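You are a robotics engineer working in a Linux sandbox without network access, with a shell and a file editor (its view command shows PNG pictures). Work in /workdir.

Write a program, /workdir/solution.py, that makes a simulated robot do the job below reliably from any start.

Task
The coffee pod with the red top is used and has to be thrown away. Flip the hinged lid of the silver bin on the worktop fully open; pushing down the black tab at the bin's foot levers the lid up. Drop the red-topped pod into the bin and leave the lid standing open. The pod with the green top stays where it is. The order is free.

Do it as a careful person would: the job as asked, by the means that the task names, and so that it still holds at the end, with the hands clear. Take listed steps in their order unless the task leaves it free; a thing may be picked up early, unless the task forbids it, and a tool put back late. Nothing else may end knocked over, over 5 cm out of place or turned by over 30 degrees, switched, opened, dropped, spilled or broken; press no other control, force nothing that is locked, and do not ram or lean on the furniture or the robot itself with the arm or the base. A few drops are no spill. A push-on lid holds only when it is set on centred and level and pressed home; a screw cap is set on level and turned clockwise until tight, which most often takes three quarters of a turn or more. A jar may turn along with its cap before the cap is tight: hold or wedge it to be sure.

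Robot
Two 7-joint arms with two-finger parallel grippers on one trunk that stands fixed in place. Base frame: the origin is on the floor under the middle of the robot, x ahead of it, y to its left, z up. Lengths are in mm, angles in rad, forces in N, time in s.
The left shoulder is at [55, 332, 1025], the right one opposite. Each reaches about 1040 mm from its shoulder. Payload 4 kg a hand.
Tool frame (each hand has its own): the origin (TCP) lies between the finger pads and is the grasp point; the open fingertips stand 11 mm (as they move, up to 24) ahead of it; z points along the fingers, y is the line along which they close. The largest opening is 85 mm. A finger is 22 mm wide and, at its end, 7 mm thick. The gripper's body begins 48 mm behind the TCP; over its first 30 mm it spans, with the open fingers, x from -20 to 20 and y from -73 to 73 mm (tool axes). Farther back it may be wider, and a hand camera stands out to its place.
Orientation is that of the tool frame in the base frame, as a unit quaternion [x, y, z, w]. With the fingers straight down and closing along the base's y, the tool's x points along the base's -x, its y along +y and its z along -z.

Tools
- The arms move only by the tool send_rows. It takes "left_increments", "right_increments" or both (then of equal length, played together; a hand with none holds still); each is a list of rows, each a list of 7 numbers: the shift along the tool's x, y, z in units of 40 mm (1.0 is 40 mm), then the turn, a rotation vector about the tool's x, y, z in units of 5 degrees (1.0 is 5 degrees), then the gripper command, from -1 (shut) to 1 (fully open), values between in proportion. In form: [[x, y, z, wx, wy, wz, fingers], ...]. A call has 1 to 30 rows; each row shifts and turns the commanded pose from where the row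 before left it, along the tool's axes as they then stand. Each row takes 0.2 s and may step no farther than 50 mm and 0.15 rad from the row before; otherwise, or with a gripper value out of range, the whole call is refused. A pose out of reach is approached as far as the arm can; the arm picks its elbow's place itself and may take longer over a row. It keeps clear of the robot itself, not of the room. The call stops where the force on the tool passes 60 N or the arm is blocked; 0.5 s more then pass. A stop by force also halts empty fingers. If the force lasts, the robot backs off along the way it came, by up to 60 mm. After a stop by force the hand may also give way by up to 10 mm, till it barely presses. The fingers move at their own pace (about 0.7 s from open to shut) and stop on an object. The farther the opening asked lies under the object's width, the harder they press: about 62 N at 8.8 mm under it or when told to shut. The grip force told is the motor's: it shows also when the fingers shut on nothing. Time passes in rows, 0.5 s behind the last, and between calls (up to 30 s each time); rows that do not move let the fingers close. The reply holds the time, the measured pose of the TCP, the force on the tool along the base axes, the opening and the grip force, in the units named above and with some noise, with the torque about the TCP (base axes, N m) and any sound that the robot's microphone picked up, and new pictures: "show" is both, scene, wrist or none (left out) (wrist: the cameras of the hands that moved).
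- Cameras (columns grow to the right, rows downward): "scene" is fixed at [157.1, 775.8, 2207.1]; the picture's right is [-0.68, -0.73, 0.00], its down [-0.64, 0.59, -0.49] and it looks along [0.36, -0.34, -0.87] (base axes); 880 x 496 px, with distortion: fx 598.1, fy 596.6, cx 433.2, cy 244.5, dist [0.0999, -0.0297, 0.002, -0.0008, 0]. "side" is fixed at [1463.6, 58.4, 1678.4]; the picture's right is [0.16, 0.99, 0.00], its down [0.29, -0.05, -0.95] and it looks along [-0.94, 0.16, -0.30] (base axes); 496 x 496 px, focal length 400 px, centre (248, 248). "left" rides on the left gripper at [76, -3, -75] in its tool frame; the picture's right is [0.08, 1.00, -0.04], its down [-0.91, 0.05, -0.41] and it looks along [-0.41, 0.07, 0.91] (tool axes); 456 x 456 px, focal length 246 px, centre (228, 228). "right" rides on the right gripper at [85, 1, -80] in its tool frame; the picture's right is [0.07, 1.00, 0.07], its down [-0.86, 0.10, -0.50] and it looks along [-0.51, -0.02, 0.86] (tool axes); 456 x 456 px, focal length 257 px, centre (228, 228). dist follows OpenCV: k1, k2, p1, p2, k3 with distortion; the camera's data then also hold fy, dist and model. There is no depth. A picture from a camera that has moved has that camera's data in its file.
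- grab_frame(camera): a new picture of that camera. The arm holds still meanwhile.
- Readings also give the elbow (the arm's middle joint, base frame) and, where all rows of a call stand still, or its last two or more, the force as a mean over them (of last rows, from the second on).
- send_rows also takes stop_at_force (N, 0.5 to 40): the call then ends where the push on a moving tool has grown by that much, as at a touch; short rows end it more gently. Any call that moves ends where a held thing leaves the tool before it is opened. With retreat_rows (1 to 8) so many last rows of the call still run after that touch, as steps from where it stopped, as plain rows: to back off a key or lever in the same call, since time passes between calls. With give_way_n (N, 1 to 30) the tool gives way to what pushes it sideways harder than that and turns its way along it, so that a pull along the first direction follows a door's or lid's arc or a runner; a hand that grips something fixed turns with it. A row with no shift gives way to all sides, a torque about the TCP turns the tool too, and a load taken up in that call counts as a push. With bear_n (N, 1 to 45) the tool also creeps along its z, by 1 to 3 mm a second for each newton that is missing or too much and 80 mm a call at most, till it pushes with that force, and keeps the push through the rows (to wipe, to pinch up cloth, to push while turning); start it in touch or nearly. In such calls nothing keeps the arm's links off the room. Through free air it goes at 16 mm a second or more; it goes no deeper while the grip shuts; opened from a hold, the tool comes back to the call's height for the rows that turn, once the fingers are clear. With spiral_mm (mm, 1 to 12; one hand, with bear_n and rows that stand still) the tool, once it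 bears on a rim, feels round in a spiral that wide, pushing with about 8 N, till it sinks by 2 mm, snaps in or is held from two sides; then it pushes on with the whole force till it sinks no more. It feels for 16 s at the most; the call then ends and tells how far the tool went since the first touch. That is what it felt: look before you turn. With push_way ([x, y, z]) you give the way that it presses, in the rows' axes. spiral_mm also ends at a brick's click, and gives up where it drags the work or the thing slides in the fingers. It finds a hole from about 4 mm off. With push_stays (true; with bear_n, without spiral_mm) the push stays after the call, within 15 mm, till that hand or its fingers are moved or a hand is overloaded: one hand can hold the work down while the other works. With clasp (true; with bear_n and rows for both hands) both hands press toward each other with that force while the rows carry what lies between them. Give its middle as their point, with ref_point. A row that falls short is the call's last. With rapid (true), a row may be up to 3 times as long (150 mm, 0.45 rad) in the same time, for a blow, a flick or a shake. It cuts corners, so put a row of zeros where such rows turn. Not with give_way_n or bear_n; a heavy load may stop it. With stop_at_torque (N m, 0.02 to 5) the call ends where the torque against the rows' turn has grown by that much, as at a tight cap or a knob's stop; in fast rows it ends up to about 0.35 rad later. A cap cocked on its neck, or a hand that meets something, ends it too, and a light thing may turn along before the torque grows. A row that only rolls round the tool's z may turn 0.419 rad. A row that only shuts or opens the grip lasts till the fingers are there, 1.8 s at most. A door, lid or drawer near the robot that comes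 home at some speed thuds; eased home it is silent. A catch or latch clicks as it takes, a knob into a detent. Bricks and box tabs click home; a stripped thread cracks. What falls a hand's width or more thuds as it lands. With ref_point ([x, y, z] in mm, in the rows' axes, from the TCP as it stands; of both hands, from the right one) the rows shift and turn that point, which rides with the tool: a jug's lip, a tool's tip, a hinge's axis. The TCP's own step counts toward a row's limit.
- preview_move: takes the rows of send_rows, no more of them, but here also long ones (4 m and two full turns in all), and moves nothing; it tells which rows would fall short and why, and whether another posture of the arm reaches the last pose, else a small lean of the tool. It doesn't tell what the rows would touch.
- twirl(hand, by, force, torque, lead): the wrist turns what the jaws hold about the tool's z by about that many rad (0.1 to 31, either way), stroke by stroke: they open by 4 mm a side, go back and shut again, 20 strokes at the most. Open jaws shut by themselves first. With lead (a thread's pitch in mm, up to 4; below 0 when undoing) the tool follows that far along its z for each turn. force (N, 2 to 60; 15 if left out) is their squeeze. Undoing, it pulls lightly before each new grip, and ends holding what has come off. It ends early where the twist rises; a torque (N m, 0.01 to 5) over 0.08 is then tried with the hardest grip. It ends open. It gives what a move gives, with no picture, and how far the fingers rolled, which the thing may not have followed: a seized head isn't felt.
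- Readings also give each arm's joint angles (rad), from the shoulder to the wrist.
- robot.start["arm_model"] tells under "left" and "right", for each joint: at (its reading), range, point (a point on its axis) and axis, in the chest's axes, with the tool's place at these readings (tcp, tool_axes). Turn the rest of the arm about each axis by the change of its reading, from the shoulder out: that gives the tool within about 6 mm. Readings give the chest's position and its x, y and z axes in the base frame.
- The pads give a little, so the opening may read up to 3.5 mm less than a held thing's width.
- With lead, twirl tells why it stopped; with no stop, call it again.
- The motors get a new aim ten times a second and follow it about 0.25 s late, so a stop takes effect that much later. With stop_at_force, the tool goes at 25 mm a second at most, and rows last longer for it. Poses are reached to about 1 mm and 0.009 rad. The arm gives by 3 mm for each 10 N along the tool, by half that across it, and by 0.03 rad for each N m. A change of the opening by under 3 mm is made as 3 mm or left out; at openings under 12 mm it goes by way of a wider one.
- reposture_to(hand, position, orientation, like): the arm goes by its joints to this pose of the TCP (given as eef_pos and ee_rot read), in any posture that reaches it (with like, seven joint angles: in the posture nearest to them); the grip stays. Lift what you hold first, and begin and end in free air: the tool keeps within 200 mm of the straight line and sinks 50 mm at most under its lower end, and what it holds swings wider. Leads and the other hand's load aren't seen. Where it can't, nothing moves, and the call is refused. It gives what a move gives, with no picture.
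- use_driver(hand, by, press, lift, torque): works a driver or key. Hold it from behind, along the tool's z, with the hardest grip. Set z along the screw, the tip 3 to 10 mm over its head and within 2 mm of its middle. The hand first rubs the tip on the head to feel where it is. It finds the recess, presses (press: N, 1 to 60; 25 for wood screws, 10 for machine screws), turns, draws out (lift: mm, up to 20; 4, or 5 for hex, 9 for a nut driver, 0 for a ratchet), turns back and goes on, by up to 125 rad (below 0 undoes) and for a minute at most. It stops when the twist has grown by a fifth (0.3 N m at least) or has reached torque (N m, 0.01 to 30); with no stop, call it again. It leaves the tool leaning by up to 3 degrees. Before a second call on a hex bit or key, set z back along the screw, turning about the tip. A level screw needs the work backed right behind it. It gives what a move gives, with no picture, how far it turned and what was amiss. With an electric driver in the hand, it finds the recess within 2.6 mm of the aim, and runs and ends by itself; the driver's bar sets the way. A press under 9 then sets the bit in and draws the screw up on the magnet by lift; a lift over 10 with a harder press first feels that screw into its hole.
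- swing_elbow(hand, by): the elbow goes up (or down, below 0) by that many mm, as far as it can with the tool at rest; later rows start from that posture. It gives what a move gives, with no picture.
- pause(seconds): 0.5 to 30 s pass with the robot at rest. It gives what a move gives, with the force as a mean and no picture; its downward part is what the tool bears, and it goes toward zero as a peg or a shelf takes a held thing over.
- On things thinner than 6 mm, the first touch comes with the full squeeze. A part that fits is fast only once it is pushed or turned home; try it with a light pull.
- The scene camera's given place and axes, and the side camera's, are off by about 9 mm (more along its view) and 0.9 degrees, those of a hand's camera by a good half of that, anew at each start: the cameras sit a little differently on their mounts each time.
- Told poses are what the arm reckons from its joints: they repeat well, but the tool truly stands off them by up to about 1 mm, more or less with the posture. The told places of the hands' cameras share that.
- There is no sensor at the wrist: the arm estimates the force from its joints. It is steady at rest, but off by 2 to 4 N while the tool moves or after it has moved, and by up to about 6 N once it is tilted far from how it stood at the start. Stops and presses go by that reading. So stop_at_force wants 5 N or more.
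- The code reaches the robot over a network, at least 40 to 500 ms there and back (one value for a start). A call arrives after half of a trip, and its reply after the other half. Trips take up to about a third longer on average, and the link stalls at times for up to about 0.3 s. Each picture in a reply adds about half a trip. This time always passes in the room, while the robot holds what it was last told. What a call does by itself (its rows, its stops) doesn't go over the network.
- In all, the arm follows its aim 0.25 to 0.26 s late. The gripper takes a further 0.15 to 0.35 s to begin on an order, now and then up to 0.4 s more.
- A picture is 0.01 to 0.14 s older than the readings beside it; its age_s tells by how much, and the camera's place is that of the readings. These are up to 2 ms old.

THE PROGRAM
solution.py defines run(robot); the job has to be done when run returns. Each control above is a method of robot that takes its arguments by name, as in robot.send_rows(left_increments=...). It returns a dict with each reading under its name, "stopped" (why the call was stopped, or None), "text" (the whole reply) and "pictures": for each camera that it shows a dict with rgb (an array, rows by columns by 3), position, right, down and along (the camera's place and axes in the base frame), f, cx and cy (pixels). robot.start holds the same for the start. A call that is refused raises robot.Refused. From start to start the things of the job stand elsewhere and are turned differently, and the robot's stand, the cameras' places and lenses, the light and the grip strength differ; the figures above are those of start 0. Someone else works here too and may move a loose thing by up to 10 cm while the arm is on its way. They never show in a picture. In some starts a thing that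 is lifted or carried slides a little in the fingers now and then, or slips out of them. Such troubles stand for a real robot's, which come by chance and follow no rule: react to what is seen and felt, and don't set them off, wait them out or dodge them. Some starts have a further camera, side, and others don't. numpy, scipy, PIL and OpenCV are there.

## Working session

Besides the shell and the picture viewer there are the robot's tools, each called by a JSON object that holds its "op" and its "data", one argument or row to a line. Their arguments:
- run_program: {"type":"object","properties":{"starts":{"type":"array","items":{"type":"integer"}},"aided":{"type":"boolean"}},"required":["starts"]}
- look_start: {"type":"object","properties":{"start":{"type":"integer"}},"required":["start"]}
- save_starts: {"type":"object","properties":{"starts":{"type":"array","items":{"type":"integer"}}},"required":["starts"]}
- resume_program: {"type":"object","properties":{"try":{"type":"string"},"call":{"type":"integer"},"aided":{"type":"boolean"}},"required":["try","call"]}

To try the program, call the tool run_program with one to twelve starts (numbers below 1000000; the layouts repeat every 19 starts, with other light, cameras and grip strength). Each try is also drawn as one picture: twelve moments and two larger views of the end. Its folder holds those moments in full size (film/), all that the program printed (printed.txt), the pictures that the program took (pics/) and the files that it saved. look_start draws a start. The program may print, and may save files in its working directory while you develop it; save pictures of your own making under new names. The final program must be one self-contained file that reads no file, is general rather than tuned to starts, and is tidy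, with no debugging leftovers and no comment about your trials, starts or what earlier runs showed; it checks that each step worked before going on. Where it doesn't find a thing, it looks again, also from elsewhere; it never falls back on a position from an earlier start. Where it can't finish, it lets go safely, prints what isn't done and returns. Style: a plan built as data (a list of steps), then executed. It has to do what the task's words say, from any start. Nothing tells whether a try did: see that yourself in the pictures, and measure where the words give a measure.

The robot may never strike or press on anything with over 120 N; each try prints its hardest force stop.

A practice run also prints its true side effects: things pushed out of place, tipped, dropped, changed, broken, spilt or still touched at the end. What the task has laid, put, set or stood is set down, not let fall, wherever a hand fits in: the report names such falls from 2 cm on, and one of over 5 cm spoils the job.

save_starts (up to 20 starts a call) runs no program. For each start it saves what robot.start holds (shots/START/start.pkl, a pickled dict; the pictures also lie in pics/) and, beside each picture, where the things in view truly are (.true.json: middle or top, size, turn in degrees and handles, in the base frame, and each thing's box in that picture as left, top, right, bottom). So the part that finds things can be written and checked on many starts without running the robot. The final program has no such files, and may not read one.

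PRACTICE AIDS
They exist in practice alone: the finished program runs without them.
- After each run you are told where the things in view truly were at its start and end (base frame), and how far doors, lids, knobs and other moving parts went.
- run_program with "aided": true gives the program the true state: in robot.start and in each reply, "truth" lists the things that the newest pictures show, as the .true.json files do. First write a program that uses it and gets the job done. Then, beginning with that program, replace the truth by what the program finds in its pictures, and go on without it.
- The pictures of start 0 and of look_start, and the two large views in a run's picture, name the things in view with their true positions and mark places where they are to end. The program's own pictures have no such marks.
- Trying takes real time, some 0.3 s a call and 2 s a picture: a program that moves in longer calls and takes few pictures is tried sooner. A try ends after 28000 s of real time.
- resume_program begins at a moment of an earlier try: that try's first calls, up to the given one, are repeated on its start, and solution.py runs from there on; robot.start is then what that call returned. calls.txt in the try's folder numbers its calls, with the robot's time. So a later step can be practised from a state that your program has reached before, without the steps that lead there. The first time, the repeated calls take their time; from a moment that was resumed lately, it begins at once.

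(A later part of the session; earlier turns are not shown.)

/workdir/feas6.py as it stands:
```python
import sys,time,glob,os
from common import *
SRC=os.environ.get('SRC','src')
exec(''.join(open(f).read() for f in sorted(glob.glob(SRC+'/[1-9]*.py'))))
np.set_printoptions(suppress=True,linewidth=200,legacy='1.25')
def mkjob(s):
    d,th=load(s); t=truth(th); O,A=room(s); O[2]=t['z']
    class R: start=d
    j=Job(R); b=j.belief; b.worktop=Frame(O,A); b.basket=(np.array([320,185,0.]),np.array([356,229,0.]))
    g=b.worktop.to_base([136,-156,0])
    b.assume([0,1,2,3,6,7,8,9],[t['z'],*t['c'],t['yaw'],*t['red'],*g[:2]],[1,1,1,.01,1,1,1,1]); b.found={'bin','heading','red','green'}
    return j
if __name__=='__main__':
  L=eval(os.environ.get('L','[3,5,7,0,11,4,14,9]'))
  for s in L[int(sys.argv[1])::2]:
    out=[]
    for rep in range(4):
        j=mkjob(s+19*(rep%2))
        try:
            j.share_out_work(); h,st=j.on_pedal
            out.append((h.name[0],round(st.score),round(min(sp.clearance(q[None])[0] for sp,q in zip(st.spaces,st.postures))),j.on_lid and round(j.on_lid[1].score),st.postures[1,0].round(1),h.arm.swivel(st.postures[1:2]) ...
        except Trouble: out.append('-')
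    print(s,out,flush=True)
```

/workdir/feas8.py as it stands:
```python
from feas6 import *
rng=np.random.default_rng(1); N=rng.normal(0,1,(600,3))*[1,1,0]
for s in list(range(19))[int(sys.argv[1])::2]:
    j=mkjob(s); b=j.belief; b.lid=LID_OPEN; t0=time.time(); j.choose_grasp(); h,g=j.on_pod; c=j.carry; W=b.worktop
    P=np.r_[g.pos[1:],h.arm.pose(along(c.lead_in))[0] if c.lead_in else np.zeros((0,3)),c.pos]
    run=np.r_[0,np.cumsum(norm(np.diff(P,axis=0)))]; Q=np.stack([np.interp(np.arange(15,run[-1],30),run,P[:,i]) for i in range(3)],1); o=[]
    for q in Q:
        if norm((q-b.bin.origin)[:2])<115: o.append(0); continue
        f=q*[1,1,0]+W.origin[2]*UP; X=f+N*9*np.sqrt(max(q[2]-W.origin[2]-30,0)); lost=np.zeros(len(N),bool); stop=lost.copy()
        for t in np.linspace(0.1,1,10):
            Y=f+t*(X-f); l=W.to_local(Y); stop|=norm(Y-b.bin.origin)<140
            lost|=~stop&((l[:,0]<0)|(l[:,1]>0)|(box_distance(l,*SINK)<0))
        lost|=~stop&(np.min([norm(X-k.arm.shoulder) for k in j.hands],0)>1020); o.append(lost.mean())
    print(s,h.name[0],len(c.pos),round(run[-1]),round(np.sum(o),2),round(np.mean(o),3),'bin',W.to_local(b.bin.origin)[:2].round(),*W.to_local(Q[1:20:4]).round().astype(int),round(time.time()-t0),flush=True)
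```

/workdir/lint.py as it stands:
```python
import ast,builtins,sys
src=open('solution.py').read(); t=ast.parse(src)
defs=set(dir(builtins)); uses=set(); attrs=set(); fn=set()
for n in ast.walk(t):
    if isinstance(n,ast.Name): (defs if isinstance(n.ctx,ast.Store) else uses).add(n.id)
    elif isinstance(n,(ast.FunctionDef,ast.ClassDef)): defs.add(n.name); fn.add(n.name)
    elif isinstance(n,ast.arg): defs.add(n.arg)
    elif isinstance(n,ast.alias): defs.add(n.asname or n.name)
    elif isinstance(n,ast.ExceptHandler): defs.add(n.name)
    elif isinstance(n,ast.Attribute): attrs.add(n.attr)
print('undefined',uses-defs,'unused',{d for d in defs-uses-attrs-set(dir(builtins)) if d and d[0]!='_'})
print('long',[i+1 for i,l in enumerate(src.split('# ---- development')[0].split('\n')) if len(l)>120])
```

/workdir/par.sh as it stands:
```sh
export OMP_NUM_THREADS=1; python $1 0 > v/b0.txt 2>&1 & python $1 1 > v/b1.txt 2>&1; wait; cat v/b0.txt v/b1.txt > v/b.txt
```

```bash
cd /workdir && sh par.sh feas8.py; sort -n v/b.txt; awk '{a+=$5;b+=$6}END{print a/NR,b/NR}' v/b.txt
```

```text
0 l 12 638 5.62 0.267 bin [ 158. -361.] [ 187 -589   75] [ 111 -582  163] [  35 -559  251] [  -8 -498  342] [  30 -402  395] 30
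1 r 12 622 2.01 0.096 bin [ 215. -366.] [ 234 -693   75] [ 210 -656  185] [ 184 -604  290] [ 165 -530  381] [ 165 -421  420] 19
2 l 12 685 0.44 0.019 bin [ 167. -413.] [ 360 -662   75] [ 354 -628  189] [ 337 -582  298] [ 300 -522  394] [ 221 -446  431] 20
3 r 2 1398 12.55 0.267 bin [ 150. -372.] [  50 -597   75] [  93 -615  184] [ 117 -633  300] [ 114 -648  419] [  85 -661  534] 80
4 r 12 752 4.14 0.166 bin [ 257. -393.] [ 214 -729   75] [ 157 -669  154] [  99 -596  230] [  61 -515  309] [  84 -429  382] 14
5 r 12 646 6.25 0.284 bin [ 240. -455.] [  37 -707   75] [  31 -626  156] [  31 -534  234] [  46 -448  316] [ 104 -392  398] 16
6 r 12 644 2.08 0.099 bin [ 304. -350.] [ 218 -708   75] [ 210 -660  183] [ 204 -598  286] [ 207 -522  378] [ 231 -421  431] 22
7 r 2 1517 5.92 0.116 bin [ 231. -407.] [ 162 -682   75] [ 200 -672  187] [ 225 -655  303] [ 230 -633  421] [ 216 -606  537] 35
8 l 12 710 1.64 0.068 bin [ 267. -341.] [ 291 -751   75] [ 281 -696  179] [ 270 -626  276] [ 260 -547  365] [ 253 -446  428] 21
9 r 12 719 2.05 0.085 bin [ 265. -361.] [ 211 -750   75] [ 207 -704  184] [ 207 -641  286] [ 215 -562  376] [ 237 -458  427] 10
10 r 12 628 3.1 0.148 bin [ 214. -418.] [ 175 -744   75] [ 168 -712  190] [ 163 -663  299] [ 160 -589  393] [ 166 -479  429] 25
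11 r 12 644 1.57 0.075 bin [ 375. -590.] [  91 -595   75] [ 128 -544  174] [ 175 -493  272] [ 234 -460  370] [ 309 -507  429] 13
12 r 12 572 1.57 0.082 bin [ 277. -368.] [ 241 -584   75] [ 208 -571  189] [ 178 -542  301] [ 174 -475  397] [ 223 -371  407] 31
13 l 12 641 1.54 0.073 bin [ 247. -424.] [ 330 -714   75] [ 321 -693  192] [ 307 -655  305] [ 284 -589  401] [ 249 -483  428] 25
14 r 12 624 2.24 0.107 bin [ 375. -416.] [  66 -599   75] [ 108 -588  186] [ 161 -569  292] [ 225 -536  387] [ 309 -469  429] 25
15 r 12 594 3.36 0.168 bin [ 172. -428.] [ 144 -752   75] [ 137 -720  190] [ 131 -670  299] [ 130 -595  391] [ 141 -483  412] 25
16 l 12 636 0.55 0.026 bin [ 224. -338.] [ 367 -613   75] [ 354 -601  193] [ 332 -569  307] [ 295 -502  397] [ 247 -398  421] 22
17 l 12 670 0.66 0.03 bin [ 247. -344.] [ 374 -656   75] [ 342 -628  186] [ 304 -585  291] [ 264 -521  384] [ 228 -420  429] 23
18 r 12 595 2.82 0.141 bin [ 263. -510.] [ 209 -734   75] [ 184 -718  191] [ 162 -690  305] [ 163 -636  410] [ 227 -548  418] 20
3.16368 0.121947
```

```bash
cd /workdir && cat build.sh && sh build.sh && wc -l src/*.py solution.py
```

```text
cd /workdir; cat src/[1-9]*.py src/dev.py > solution.py; python -c "import solution"
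python lint.py
undefined set() unused set()
long []
    52 src/10_head.py
    81 src/20_geom.py
   157 src/30_arm.py
   171 src/40_plan.py
   166 src/45_strokes.py
   100 src/50_hand.py
   118 src/60_view.py
   266 src/65_find.py
   240 src/70_belief.py
   415 src/80_job.py
    80 src/90_run.py
    52 src/dev.py
    53 src/exp1.py
    31 src/exp2.py
    17 src/exp3.py
    40 src/exp4.py
    39 src/exp5.py
    27 src/exp6.py
    12 src/exp7.py
  1898 solution.py
  4015 total
```

```bash
cd /workdir && cat src/10_head.py src/90_run.py src/dev.py
```

```text
"""Open the pedal bin, throw the red-topped pod in and leave the lid standing open.

The pedal levers the lid about three quarters of the way up. One hand holds the pedal down while the
other eases the lid on to its stop, where it stands by itself. Where only one hand reaches the bin, it
goes from the pedal under the slowly sinking lid and lifts it the rest of the way.

PLAN, at the end of the file, lists the steps. Lengths are in mm, angles in rad.
"""
from contextlib import suppress
from dataclasses import dataclass, replace

import cv2
import numpy as np
from scipy import ndimage
from scipy.spatial.transform import Rotation

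PI, UP = np.pi, np.array([0.0, 0.0, 1.0])
RNG = np.random.default_rng(0)
OPEN, RELEASE, SHUT = 85.0, 68.0, 0.0

# The bin, in its own frame: origin under its middle, x toward the pedal, z up.
BIN_RADIUS, BIN_HEIGHT = 125.0, 345.0
HINGE = np.array([-126.0, 0.0, 349.0])
LID_RADIUS, LID_DOME, LID_UNDERSIDE = 125.0, 32.0, -4.3
LID_CAUGHT, LID_BY_PEDAL, LID_STANDS, LID_AT_STOP, LID_OPEN = np.radians([15.0, 68.0, 76.0, 91.2, 94.0])
PEDAL_SPOT, PEDAL_TRAVEL = np.array([155.0, 0.0, 44.0]), 30.0
POD_RADIUS, POD_HEIGHT, POD_BULK = 23.2, 43.5, 33.0
GRIP_HEIGHT = 30.0          # of the TCP over the pod's foot
WORKTOP_HEIGHT = 914.0      # a standard worktop; the true height is measured

# Boxes round the fittings, from the worktop's free corner: x into its depth, y beyond its end.
FITTINGS = {
    "back wall": ((692, -3000, -50), (1200, 140, 170)),
    "raised bar": ((630, -3000, 110), (1200, 140, 170)),
    "plug": ((655, -530, -50), (700, -455, 110)),
    "phone stand, foot": ((460, -285, -50), (610, -160, 48)),
    "phone stand, back": ((495, -285, -50), (610, -160, 130)),
    "small tap, stem and lever": ((540, -960, -50), (570, -882, 320)),
    "small tap, spout": ((365, -925, 145), (585, -855, 320)),
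    "large tap": ((280, -1190, -50), (600, -1080, 450)),
}
SINK = ((133, -1295, -200), (445, -825, 200))
# The wire basket beyond the worktop's end: its bow's radius and middle height, its rim's radius and height.
BASKET_BOW, BASKET_RIM = (154.0, 141.0), (138.0, 111.0)
# The robot's mast and head, in the base frame.
TRUNK = (((-120, -45, 700), (-20, 45, 1500)), ((-150, -135, 1440), (70, 135, 1660)))


class Trouble(Exception):
    """A step did not work."""


# ------------------------------------------------------------------------------------- the plan

@dataclass(frozen=True)
class Step:
    action: object
    again_from: object                  # the action to go back to when this one fails
    needed: object = lambda job: True
    tries: int = 4
    vital: bool = True                  # whether the plan ends when the tries are used up


def lid_is_down(job):
    return job.belief.lid < LID_STANDS


def pod_is_held(job):
    return any(hand.holds() for hand in job.hands)


def pod_is_due(job):
    return not job.pod_binned and not lid_is_down(job)


def pod_is_to_fetch(job):
    return pod_is_due(job) and not pod_is_held(job)


PLAN = [
    Step(Job.find_bin, Job.find_bin),
    Step(Job.inspect_bin, Job.inspect_bin, tries=3),
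    Step(Job.find_basket, Job.find_basket, lid_is_down, tries=1, vital=False),
    Step(Job.put_pod_back, Job.put_pod_back, lambda job: lid_is_down(job) and pod_is_held(job)),
    Step(Job.share_out_work, Job.inspect_bin, lid_is_down, tries=6),
    Step(Job.press_pedal, Job.inspect_bin, lid_is_down, tries=5),
    Step(Job.catch_lid, Job.inspect_bin, lambda job: lid_is_down(job) and not job.on_lid, tries=6),
    Step(Job.push_lid, Job.inspect_bin, lambda job: job.belief.lid < LID_AT_STOP and not job.lid_open),
    Step(Job.let_go, Job.let_go),
    Step(Job.check_lid, Job.share_out_work, lambda job: not job.lid_open, vital=False),
    Step(Job.find_pod, Job.find_pod, pod_is_to_fetch, tries=2),
    Step(Job.choose_grasp, Job.find_pod, pod_is_to_fetch),
    Step(Job.pick_up_pod, Job.find_pod, pod_is_to_fetch, tries=10),
    Step(Job.drop_pod, Job.put_pod_back, pod_is_due, tries=7),
    Step(Job.check_pod, Job.find_pod, pod_is_due),
    Step(Job.clear_hands, Job.clear_hands, vital=False),
    Step(Job.check_lid, Job.share_out_work, tries=2),
]
GIVING_UP = [
    Step(Job.put_pod_back, Job.put_pod_back, pod_is_held),
    Step(Job.clear_hands, Job.clear_hands, lambda job: job.belief.basket),
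]


def carry_out(plan, job):
    """Returns whether the plan was gone through to its end."""
    actions, failures, at = [step.action for step in plan], [0] * len(plan), 0
    while at < len(plan):
        step, following = plan[at], at + 1
        try:
            if step.needed(job):
                step.action(job)
        except (Trouble, job.robot.Refused) as trouble:
            print(f"{step.action.__name__}: {trouble}")
            job.let_go()
            failures[at] += 1
            if failures[at] < step.tries:
                following = actions.index(step.again_from)
            elif step.vital:
                return False
        at = following
    return True


def run(robot):
    job = Job(robot)
    if not carry_out(PLAN, job):
        carry_out(GIVING_UP, job)
    if not job.lid_open:
        print("Not done: the lid does not stand fully open.")
    if not job.pod_binned:
        print("Not done: the red pod is not in the bin.")


# ---- development only
import pickle,time,functools
np.set_printoptions(suppress=True,linewidth=200,legacy='1.25')
LOG=[];MOVES=[]
import builtins
def print(*a):
    with open('dev.txt','a') as f: builtins.print(*a,file=f)
    if not str(a[0]).startswith(('DBG','==','   ')): builtins.print(*a)
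_swing=Hand.swing
def _sw(h,q):
    q0=h.posture; r=_swing(h,q); MOVES.append((h.name,q0,q,h.posture,np.array(h.readings[('left' if h.name=='right' else 'right')+'_joint angles']))); return r
Hand.swing=_sw
def _wrap(cls,name,after):
    f=getattr(cls,name)
    @functools.wraps(f)
    def g(self,*a,**k):
        t0=time.process_time(); r='raised'
        try:
            r=f(self,*a,**k); return r
        finally: after(self,a,r,time.process_time()-t0)
    setattr(cls,name,g); return g
def _st(job,a,r,dt,n):
    b=job.belief
    print(f"== {n} t={job.readings['t']} cpu={dt:.1f} bin",b.bin.origin.round(1),np.degrees(b.mean[3]).round(1),b.mean[4].round(3),'sd',b.doubt([0,1,2]).round(1),'lid',np.degrees(b.lid).round(1),'red',b.mean[6:8].round(1),sorted(b.found),b.basket and np.r_[b.basket[0][:2],b.basket[1][:2]],[x and (x[0].name,round(x[1].score)) for x in(job.on_pedal,job.on_lid,job.on_pod)],r or '')
_new={s.action:None for s in PLAN}
for _f in _new: _new[_f]=_wrap(Job,_f.__name__,functools.partial(_st,n=_f.__name__))
PLAN=[replace(s,action=_new[s.action],again_from=_new[s.again_from]) for s in PLAN]
_wrap(Belief,'see_lid',lambda b,a,r,dt:print('   lid',r,np.degrees(b.lid).round(1)))
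_wrap(Belief,'guess_fallen_pod',lambda b,a,r,dt:print('   fallen',[v.name for v in a[0]],r))
_wrap(Job,'look_into_bin',lambda j,a,r,dt:print('DBG inbin',r))
_wrap(Job,'study',lambda j,a,r,dt:print('   study',[v.name for v in a[0]],r))
_wrap(Job,'travel',lambda j,a,r,dt:print('   travel',a[0].name,a[0].pos.round(),round(a[1].score),f"t={j.readings['t']} cpu={dt:.1f}",r or ''))
_wrap(Job,'look',lambda j,a,r,dt:LOG.append(dict(rd={k:v for k,v in j.readings.items() if k not in('pictures','text','arm_model')},mean=j.belief.mean.copy(),cov=j.belief.cov.copy(),lid=j.belief.lid,pics=[(v.name,v._pic) for v in r],worktop=j.belief.worktop and (j.belief.worktop.origin,j.belief.worktop.axes))))
_wrap(View,'__init__',lambda v,a,r,dt:setattr(v,'_pic',a[1]))
_wrap(Job,'ease_lid',lambda j,a,r,dt:print('DBG lid',j.readings['stopped'],(a[0].pos-a[1][-2]).round(1),a[0].read('ft_force')))
_wrap(Belief,'feel_level',lambda j,a,r,dt:print('DBG pedal',round(a[0],1)))
_wrap(Hand,'grip',lambda h,a,r,dt:print('DBG grip',h.opening,h.read('width'),h.read('grasp_force')))
_run=run
def run(robot):
    class R:
        start=robot.start; Refused=robot.Refused
        def __getattr__(s,k):
            def call(**a):
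                r=getattr(robot,k)(**a)
                for l in r['text'].split('\n'):
                    if ':' not in l and l.strip() and k!='grab_frame' or 'sound' in l or 'heard' in l: print('NOTE',r.get('t'),k,l[:150])
                return r
            return call
    try: _run(R())
    finally: pickle.dump((robot.start,LOG),open('log.pkl','wb')); pickle.dump(MOVES,open('moves.pkl','wb'))
```

```bash
cd /workdir && cat src/80_job.py
```

```text
# ------------------------------------------------------------------------------------ the steps

class Job:
    """The steps of the job. Each checks its own outcome and raises Trouble where it fell short."""

    def __init__(self, robot):
        self.robot, self.readings = robot, dict(robot.start)
        self.hands = [Hand(name, robot, self.readings) for name in ("left", "right")]
        self.fixed_cameras = [name for name in ("scene", "side") if name in robot.start["pictures"]]
        self.belief = Belief()
        self.views = []                                         # the first pictures and the latest
        self.on_pedal = self.on_lid = self.on_pod = None        # each a hand and its stroke
        self.carry = None                                       # the stroke that follows the grasp
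        self.lid_open = self.pod_touched = self.pod_heard = self.pod_binned = False

    # Looking

    def look(self, *hands):
        """New pictures from the fixed cameras and from these hands."""
        balls = [hand.arm.balls(hand.posture[None], hand.opening) for hand in self.hands]
        arms = np.concatenate([centres[0] for centres, _ in balls]), np.concatenate([radii for _, radii in balls])
        names = self.fixed_cameras + [hand.name for hand in hands]
        views = [View(name, self.robot.grab_frame(camera=name)["pictures"][name], arms) for name in names]
        self.views += map(self.belief.admit, views)
        del self.views[4:-15]
        return views

    def study(self, views, pods=("red", "green")):
        """Bring the belief up to date. Returns what the pictures showed."""
        seen = set()
        for view in views:
            if self.belief.see_bin(view):
                seen.add("bin")
            if self.belief.worktop:
                seen.update(colour for colour in pods if self.belief.see_pod(view, colour))
        return seen

    def look_closely(self, target, side, distance, hands=None, strictness=80):
        """Bring a hand's camera before the target, if one gets there, and take pictures."""
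        choice = self.choose(hands or self.hands, lambda hand: view_strokes(
            self.space(hand), hand.posture, target, side, distance, strictness))
        if not choice:
            return self.look(*self.hands)
        self.travel(*choice)
        return self.look(choice[0])

    def spot_pod(self, views):
        """Whether a hand's picture shows the red pod. Once it has been touched, it may well lie on its side."""
        ways = [lambda view: self.belief.see_pod(view, "red"), self.belief.see_fallen_pod]
        self.study(views, pods=("green",))
        return any(see(view) for see in (ways[::-1] if self.pod_touched else ways)
                   for view in views if view.name not in self.fixed_cameras)

    def look_into_bin(self):
        """Whether the pod shows on the bin's floor."""
        views = self.look_closely(self.belief.bin.to_base(90 * UP), UP, 400, strictness=400)
        self.study(views, pods=())
        return any(pod_shows_in_bin(view, self.belief.bin) for view in views if view.name not in self.fixed_cameras)

    # Getting about

    def other(self, hand):
        return self.hands[hand is self.hands[0]]

    def space(self, hand, other_postures=(), pods=("red", "green")):
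        """What the hand has to keep clear of now, with the other arm in each of those postures."""
        belief, other = self.belief, self.other(hand)
        centres = [other.arm.shoulder[None]]
        radii = [[110.0]]
        for colour in sorted(belief.found.intersection(pods)):
            centres.append(belief.pod(colour).to_base([POD_HEIGHT / 2 * UP]))
            radii.append([POD_BULK + belief.doubt(belief.PODS[colour])])
        for posture in other_postures:
            balls = other.arm.balls(posture[None], other.opening)
            centres.append(balls[0][0])
            radii.append(balls[1] + 15)
        return Space(hand.arm, belief.worktop, belief.basket, belief.bin, (belief.lid,),
                     (np.concatenate(centres), np.concatenate(radii)), hand.opening,
                     doubt=max(belief.doubt(belief.BIN) - 5, 0))

    @staticmethod
    def choose(hands, strokes_for):
        """The hand with the best stroke, and that stroke; or None."""
        options = [(hand, stroke) for hand in hands for stroke in strokes_for(hand)[:1]]
        return max(options, key=lambda option: option[1].score, default=None)

    def travel(self, hand, stroke, may_ask=True):
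        """Take the hand through free air to where the stroke begins."""
        other, loaded = self.other(hand), hand.holds()
        may_ask &= not other.way_out
        if may_ask:
            self.make_room(other, stroke)
        for margin in (40, 35, 30, 25, 20, 15, 12):
            space = self.space(hand, [other.posture], pods=("green",) if loaded else ("red", "green"))
            way = find_way(replace(space, load=POD_BULK * loaded), hand.posture, stroke.postures[0], margin)
            if not way and may_ask:
                self.rest(other)
                may_ask = False
            if way and (self.follow(hand, way, loaded) or stroke.works_from(hand.posture)):
                return
        raise Trouble(f"the {hand.name} arm finds no free way")

    @staticmethod
    def follow(hand, way, loaded):
        """Returns whether the arm kept to the way up to its end."""
        for a, b in zip(way, way[1:]):
            for posture in short_legs(hand.arm, a, b):
                before = hand.posture
                stopped = hand.swing(posture)
                if loaded:
                    hand.hold_on()
                if stopped:
                    hand.swing(before)
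                    raise Trouble(f"the {hand.name} arm was stopped on its way: {stopped}")
                if np.abs(hand.posture - posture).max() > 0.3:
                    return False
        return True

    def rest(self, hand):
        """Draw the hand back beside its shoulder."""
        belief = self.belief
        things = [belief.bin.origin] + [belief.pod(colour).origin for colour in belief.PODS if colour in belief.found]
        space = self.space(hand, [self.other(hand).posture])
        for stroke in rest_strokes(space, hand.posture, np.array(things))[:1]:
            self.travel(hand, stroke, may_ask=False)

    def make_room(self, hand, stroke):
        """Draw the hand back if it is in the way of the other hand's stroke."""
        if self.space(hand, stroke.postures).clearance(hand.posture[None])[0] < 15:
            self.rest(hand)

    def leave_bin(self, hand):
        if norm((hand.pos - self.belief.bin.origin)[:2]) < 330:
            self.rest(hand)

    def adjusted(self, stroke, old, new):
        """The stroke, fitted to a closer look at its thing."""
        fitted = stroke.following(old, new)
        if norm(fitted.pos - stroke.pos).max() > 12:
            raise Trouble("it doesn't stand where it was seen before")
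        return fitted

    def let_go(self):
        """Take the fingers off whatever they touch."""
        for hand in sorted(self.hands, key=lambda hand: -hand.pos[2]):
            if hand.way_out and not hand.holds() and hand.opening != SHUT:
                hand.grip(max(hand.opening, RELEASE))
            hand.back_off()
        if self.belief.lid < LID_STANDS:
            self.belief.lid = 0.0

    # The bin

    def find_bin(self):
        if self.views:
            for hand in self.hands:
                hand.glide([hand.pos + [-50, 40 * np.sign(hand.pos[1]), 50]], [turn([0, -0.25, 0]) @ hand.rot])
        views, belief = self.look(*self.hands), self.belief
        if "bin" not in self.study(views):
            raise Trouble("no picture shows the bin")
        belief.worktop = search_worktop(map(belief.align, views), belief.bin)
        for view in views:
            for colour in belief.PODS:
                belief.see_pod(view, colour)
        if belief.see_lid(views) and belief.lid < LID_STANDS:
            belief.lid = 0.0
        belief.basket = search_basket(map(belief.align, views), belief.worktop)

    def inspect_bin(self):
        """Look at the pedal's side of the bin from close by, which also tells how the cameras sit."""
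        belief = self.belief
        for bearing in (0.0, 0.9, -0.9, 2.0, -2.0):
            front = belief.bin.axes[:, 0]
            if "heading" not in belief.found:
                front = unit((belief.bin.origin - self.views[0].frame.origin) * [1, 1, 0])
            side = turn(bearing * UP) @ front
            self.study(self.look_closely(belief.bin.origin + 145 * side + 130 * UP, side + 0.9 * UP, 330))
            wanted = {"heading"} if abs(bearing) > 1 else {"heading", "green"}
            if wanted <= belief.found and belief.doubt(belief.BIN + belief.LEVEL) < 6:
                belief.worktop = search_worktop(map(belief.align, self.views), belief.bin)
                return
        raise Trouble("the pictures don't show the pedal clearly")

    def find_basket(self):
        """Narrow down where the wire basket stands, if it is near enough to hamper an arm."""
        belief = self.belief
        low, high = belief.basket = search_basket(map(belief.align, self.views), belief.worktop)
        middle = belief.worktop.to_base((low + high) / 2 + BASKET_BOW[1] * UP)
        hand = min(self.hands, key=lambda hand: norm(hand.arm.shoulder - middle))
        if norm(high - low) > 80 and norm(hand.arm.shoulder - middle) < 700:
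            self.look_closely(middle, 1.2 * UP - belief.worktop.axes @ [0.4, 1, 0], 450, [hand])
            belief.basket = search_basket(map(belief.align, self.views), belief.worktop)

    def share_out_work(self):
        """Pick a hand for the pedal and the other for the lid; else one hand for both."""
        pairs = []
        for hand in self.hands:
            other = self.other(hand)
            pushes = distinct(push_strokes(self.space(other), other.posture, LID_BY_PEDAL), 25)
            presses = distinct(pedal_strokes(self.space(hand), hand.posture), 8) if pushes else []
            for rank, press in enumerate(presses):
                space = replace(self.space(other, press.postures), opening=SHUT, lid_angles=())
                clear = [push for push in pushes if space.clearance(push.postures).min() > 15]
                if not clear and rank < 2:
                    clear = push_strokes(space, other.posture, LID_BY_PEDAL)
                pairs += [(1.5 * press.score + push.score, (hand, press), (other, push)) for push in clear[:1]]
        if pairs:
            _, self.on_pedal, self.on_lid = max(pairs, key=lambda pair: pair[0])
        else:
            self.on_lid = None
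            self.on_pedal = self.choose(self.hands, lambda hand: catch_strokes(self.space(hand), hand.posture))
        if not self.on_pedal:
            raise Trouble("no hand reaches the pedal")

    def press_pedal(self):
        hand, stroke = self.on_pedal
        other = self.other(hand)
        sweep = replace(self.space(other), lid_angles=tuple(np.linspace(0, LID_OPEN, 7)))
        if sweep.clearance(other.posture[None])[0] < 30:
            self.rest(other)
        hand.grip(SHUT)
        self.travel(hand, stroke)
        if "bin" not in self.study(self.look(hand)):
            raise Trouble("no picture shows the bin")
        stroke = self.adjusted(stroke, stroke.bin, self.belief.bin)
        bottom = stroke.pos[1]
        hand.way_out = stroke.pos[:1], stroke.rot[:1]
        hand.glide([bottom + (PEDAL_TRAVEL + 12) * UP], stroke.rot[:1], step=10)
        hand.glide([bottom + 2 * UP], step=3, stop_at_force=40)
        for _ in range(9):
            height = hand.pos[2]
            hand.glide([hand.pos - 2.5 * UP], step=1.3)
            if height - hand.pos[2] < 1.3:
                break
        self.belief.allow_for_nudge()
        if hand.leans():
            raise Trouble(f"the {hand.name} arm touches something on its way to the pedal")
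        if abs(hand.pos[2] - bottom[2]) > 12:
            raise Trouble("the pedal did not go down to its stop")
        self.belief.lid = LID_BY_PEDAL
        if self.belief.see_lid(self.look()) and self.belief.lid < LID_BY_PEDAL - 0.2:
            raise Trouble("the pedal did not lift the lid")
        self.belief.lid = LID_BY_PEDAL
        self.belief.feel_level(hand.pos[2] - bottom[2])

    def catch_lid(self):
        """Leave the pedal, get under the lid while it sinks, and lift it on to its stop."""
        hand, stroke = self.on_pedal
        stroke = stroke.following(stroke.bin, self.belief.bin)
        if hand.whip(stroke.pos[2:6], stroke.rot[2:6]):
            hand.way_out = [hand.pos + 60 * self.belief.bin.axes[:, 0]], None
            raise Trouble("the hand was stopped on its way to the lid")
        self.belief.lid = LID_CAUGHT
        if self.belief.see_lid(self.look()) and self.belief.lid == 0:
            hand.way_out = stroke.pos[7:8], stroke.rot[7:8]
            raise Trouble("the lid shut before the hand was under it")
        self.ease_lid(hand, stroke.pos[7:], stroke.rot[7:])

    def push_lid(self):
        """With a free hand, push the raised lid on to its stop."""
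        def strokes_for(hand):
            other = self.other(hand)
            near = self.on_lid[1].postures[0] if other.way_out else hand.posture
            return push_strokes(self.space(hand, [other.posture] if other.way_out else []), near, self.belief.lid)

        choice = self.choose([hand for hand in self.hands if not hand.way_out], strokes_for)
        if not choice:
            raise Trouble("no free hand reaches the lid")
        hand, stroke = self.on_lid = choice
        hand.grip(SHUT)
        self.travel(hand, stroke)
        self.study(self.look(), pods=())
        stroke = self.adjusted(stroke, stroke.bin, self.belief.bin)
        self.ease_lid(hand, stroke.pos[1:], stroke.rot[1:])

    def ease_lid(self, hand, pos, rot):
        """Follow the lid's arc, the last bit slowly, and back off from the stop."""
        stopped = hand.glide(pos[:-2], rot[:-2], step=10)
        if not stopped:
            hand.glide(pos[-2:-1], rot[-2:-1], step=4, stop_at_force=9)
        self.belief.allow_for_nudge()
        hand.way_out = [hand.pos + pos[-1] - pos[-2]], None
        if stopped:
            raise Trouble(f"the hand was stopped at the lid: {stopped}")
        self.belief.lid = LID_OPEN

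    def check_lid(self):
        """Measure the lid's angle. Where the first pictures leave doubt, a hand looks from the side."""
        belief, views = self.belief, self.look(*self.hands)
        self.study(views, pods=())
        if not belief.see_lid(views) or LID_STANDS < belief.lid < LID_AT_STOP:
            side = belief.bin.axes[:, 1] * np.sign(belief.bin.to_local(np.zeros(3))[1])
            views += self.look_closely(belief.bin.to_base([-60, 0, 450]), side + 0.3 * UP, 400)
            if not belief.see_lid(views):
                raise Trouble("the pictures don't show how far the lid is open")
        self.lid_open = belief.lid > LID_AT_STOP
        if not self.lid_open:
            raise Trouble(f"the lid stands at {np.degrees(belief.lid):.0f} degrees")

    # The pod

    def find_pod(self):
        views = self.look(self.on_pod[0]) if self.on_pod else self.look()
        if not (self.spot_pod(views) if self.on_pod else "red" in self.study(views)):
            self.hunt_for_pod(views)

    def hunt_for_pod(self, views):
        """Look closely wherever the red pod is likeliest to be after the pictures so far, and in the bin."""
        def note_lead(views, earlier=()):
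            foot, margin, _ = belief.guess_fallen_pod(views, earlier)
            chance[norm(places - foot).argmin()] += 0.3 * np.exp(15 * min(margin, 0.05))

        belief, fixed = self.belief, len(self.fixed_cameras)
        places = belief.resting_places(20)
        nearness = np.exp(-(norm(places[:, None] - places) / 130) ** 2)
        trail = [belief.bin.origin] + [belief.pod("red").origin] * ("red" in belief.found)
        chance = np.exp(-norm(places[:, None] - trail).min(1) / 300)
        chance, unvisited = chance / chance.sum(), np.ones(len(places))
        note_lead(views[:fixed], self.views[:fixed])
        for k in range(12):
            for view in views[fixed:]:
                plain = seen_from_above(view, belief.bin, belief.lid, places[:, None] + ring(24, 0)[::9]).all(1)
                chance[plain & (norm(places - view.frame.origin) < 450)] *= 0.05
                note_lead([view])
            best = (nearness @ (chance * unvisited)).argmax()
            unvisited *= 1 - 0.95 * nearness[best]
            views = self.look_closely(places[best] + 20 * UP, UP + 0.4 * unit(places[best] - belief.bin.origin), 280)
            if self.spot_pod(views):
                return
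            self.pod_binned = self.pod_touched and k in (0, 11) and self.look_into_bin()
            if self.pod_binned:
                return
        raise Trouble("no picture shows the red pod")

    def choose_grasp(self):
        """Pick a hand and a grasp, best one from which a short way leads into the bin."""
        foot, axis = self.belief.pod("red").origin, self.belief.fallen_axis
        for cramped in (False, True):
            grasps = [(hand, grasp) for hand in self.hands for grasp in distinct(
                grasp_strokes(self.space(hand, pods=("green",)), hand.posture, foot, axis, cramped), 3)]
            for onward in (carry_strokes, detour_strokes):
                ways = [(grasp.score + carry.score, (hand, grasp), carry) for hand, grasp in grasps
                        for carry in onward(grasp.spaces[0], grasp.postures[-1])[:1]]
                if ways:
                    _, self.on_pod, self.carry = max(ways, key=lambda way: way[0])
                    return
        raise Trouble("no hand reaches both the red pod and the bin")

    def pick_up_pod(self):
        (hand, stroke), pod = self.on_pod, self.belief.pod("red")
        self.leave_bin(self.other(hand))
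        self.make_room(self.other(hand), self.carry)
        hand.grip(stroke.spaces[0].opening)
        self.travel(hand, stroke)
        if not self.spot_pod(self.look(hand)):
            raise Trouble("the red pod is no longer there")
        self.adjusted(self.carry, self.carry.bin, self.belief.bin)
        stroke = self.adjusted(stroke, pod, self.belief.pod("red"))
        hand.way_out, self.pod_touched = (stroke.pos[:1], stroke.rot[:1]), True
        if hand.glide(stroke.pos[:2], stroke.rot[:2], step=5, stop_at_force=10):
            raise Trouble("the fingers met something beside the pod")
        hand.hold_on()
        hand.way_out = stroke.pos[2:], stroke.rot[2:]
        hand.glide(*hand.way_out, step=15)
        hand.hold_on()
        hand.way_out = None

    def drop_pod(self):
        hand, stroke = self.on_pod[0], self.carry
        if stroke.lead_in and np.abs(hand.posture - stroke.lead_in[0]).max() < 0.2:
            self.follow(hand, stroke.lead_in, loaded=True)
        if not stroke.works_from(hand.posture):
            strokes = drop_strokes(self.space(hand, pods=("green",)), hand.posture)
            if not strokes:
                raise Trouble("the hand doesn't reach the bin's mouth")
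            stroke = strokes[0]
            self.travel(hand, stroke)
        stopped = hand.glide(stroke.pos[:-1], stroke.rot[:-1], step=30)
        hand.hold_on()
        if stopped:
            raise Trouble(f"the hand was stopped on its way to the bin: {stopped}")
        views = self.look()
        self.study(views, pods=())
        if self.belief.see_lid(views) and self.belief.lid < LID_STANDS:
            self.lid_open = False
            raise Trouble("the lid has shut")
        stroke = self.adjusted(stroke, stroke.bin, self.belief.bin)
        hand.way_out = stroke.pos[-2:-1], stroke.rot[-2:-1]
        hand.glide(stroke.pos[-1:], stroke.rot[-1:], step=12)
        if hand.holds() and norm(hand.pos - stroke.pos[-1]) > 20:
            raise Trouble("the hand did not get into the bin's mouth")
        hand.grip(RELEASE)
        self.pod_heard = "thud" in self.readings["text"]
        hand.back_off()

    def check_pod(self):
        """The pod has to show in the bin, or at least have been heard to land and be gone from the worktop."""
        self.pod_binned = (any(self.look_into_bin() for _ in range(2))
                           or self.pod_heard and "red" not in self.study(self.look(*self.hands)))
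        if not self.pod_binned:
            raise Trouble("the red pod doesn't show in the bin")

    def put_pod_back(self):
        hand, stroke = self.on_pod
        self.travel(hand, stroke)
        hand.way_out = stroke.pos[:1], stroke.rot[:1]
        hand.glide(stroke.pos[1:2] - 3 * UP, stroke.rot[1:2], step=5, stop_at_force=8)
        hand.grip(stroke.spaces[0].opening)
        hand.back_off()

    def clear_hands(self):
        for hand in sorted(self.hands, key=lambda hand: -hand.pos[2]):
            self.leave_bin(hand)
```

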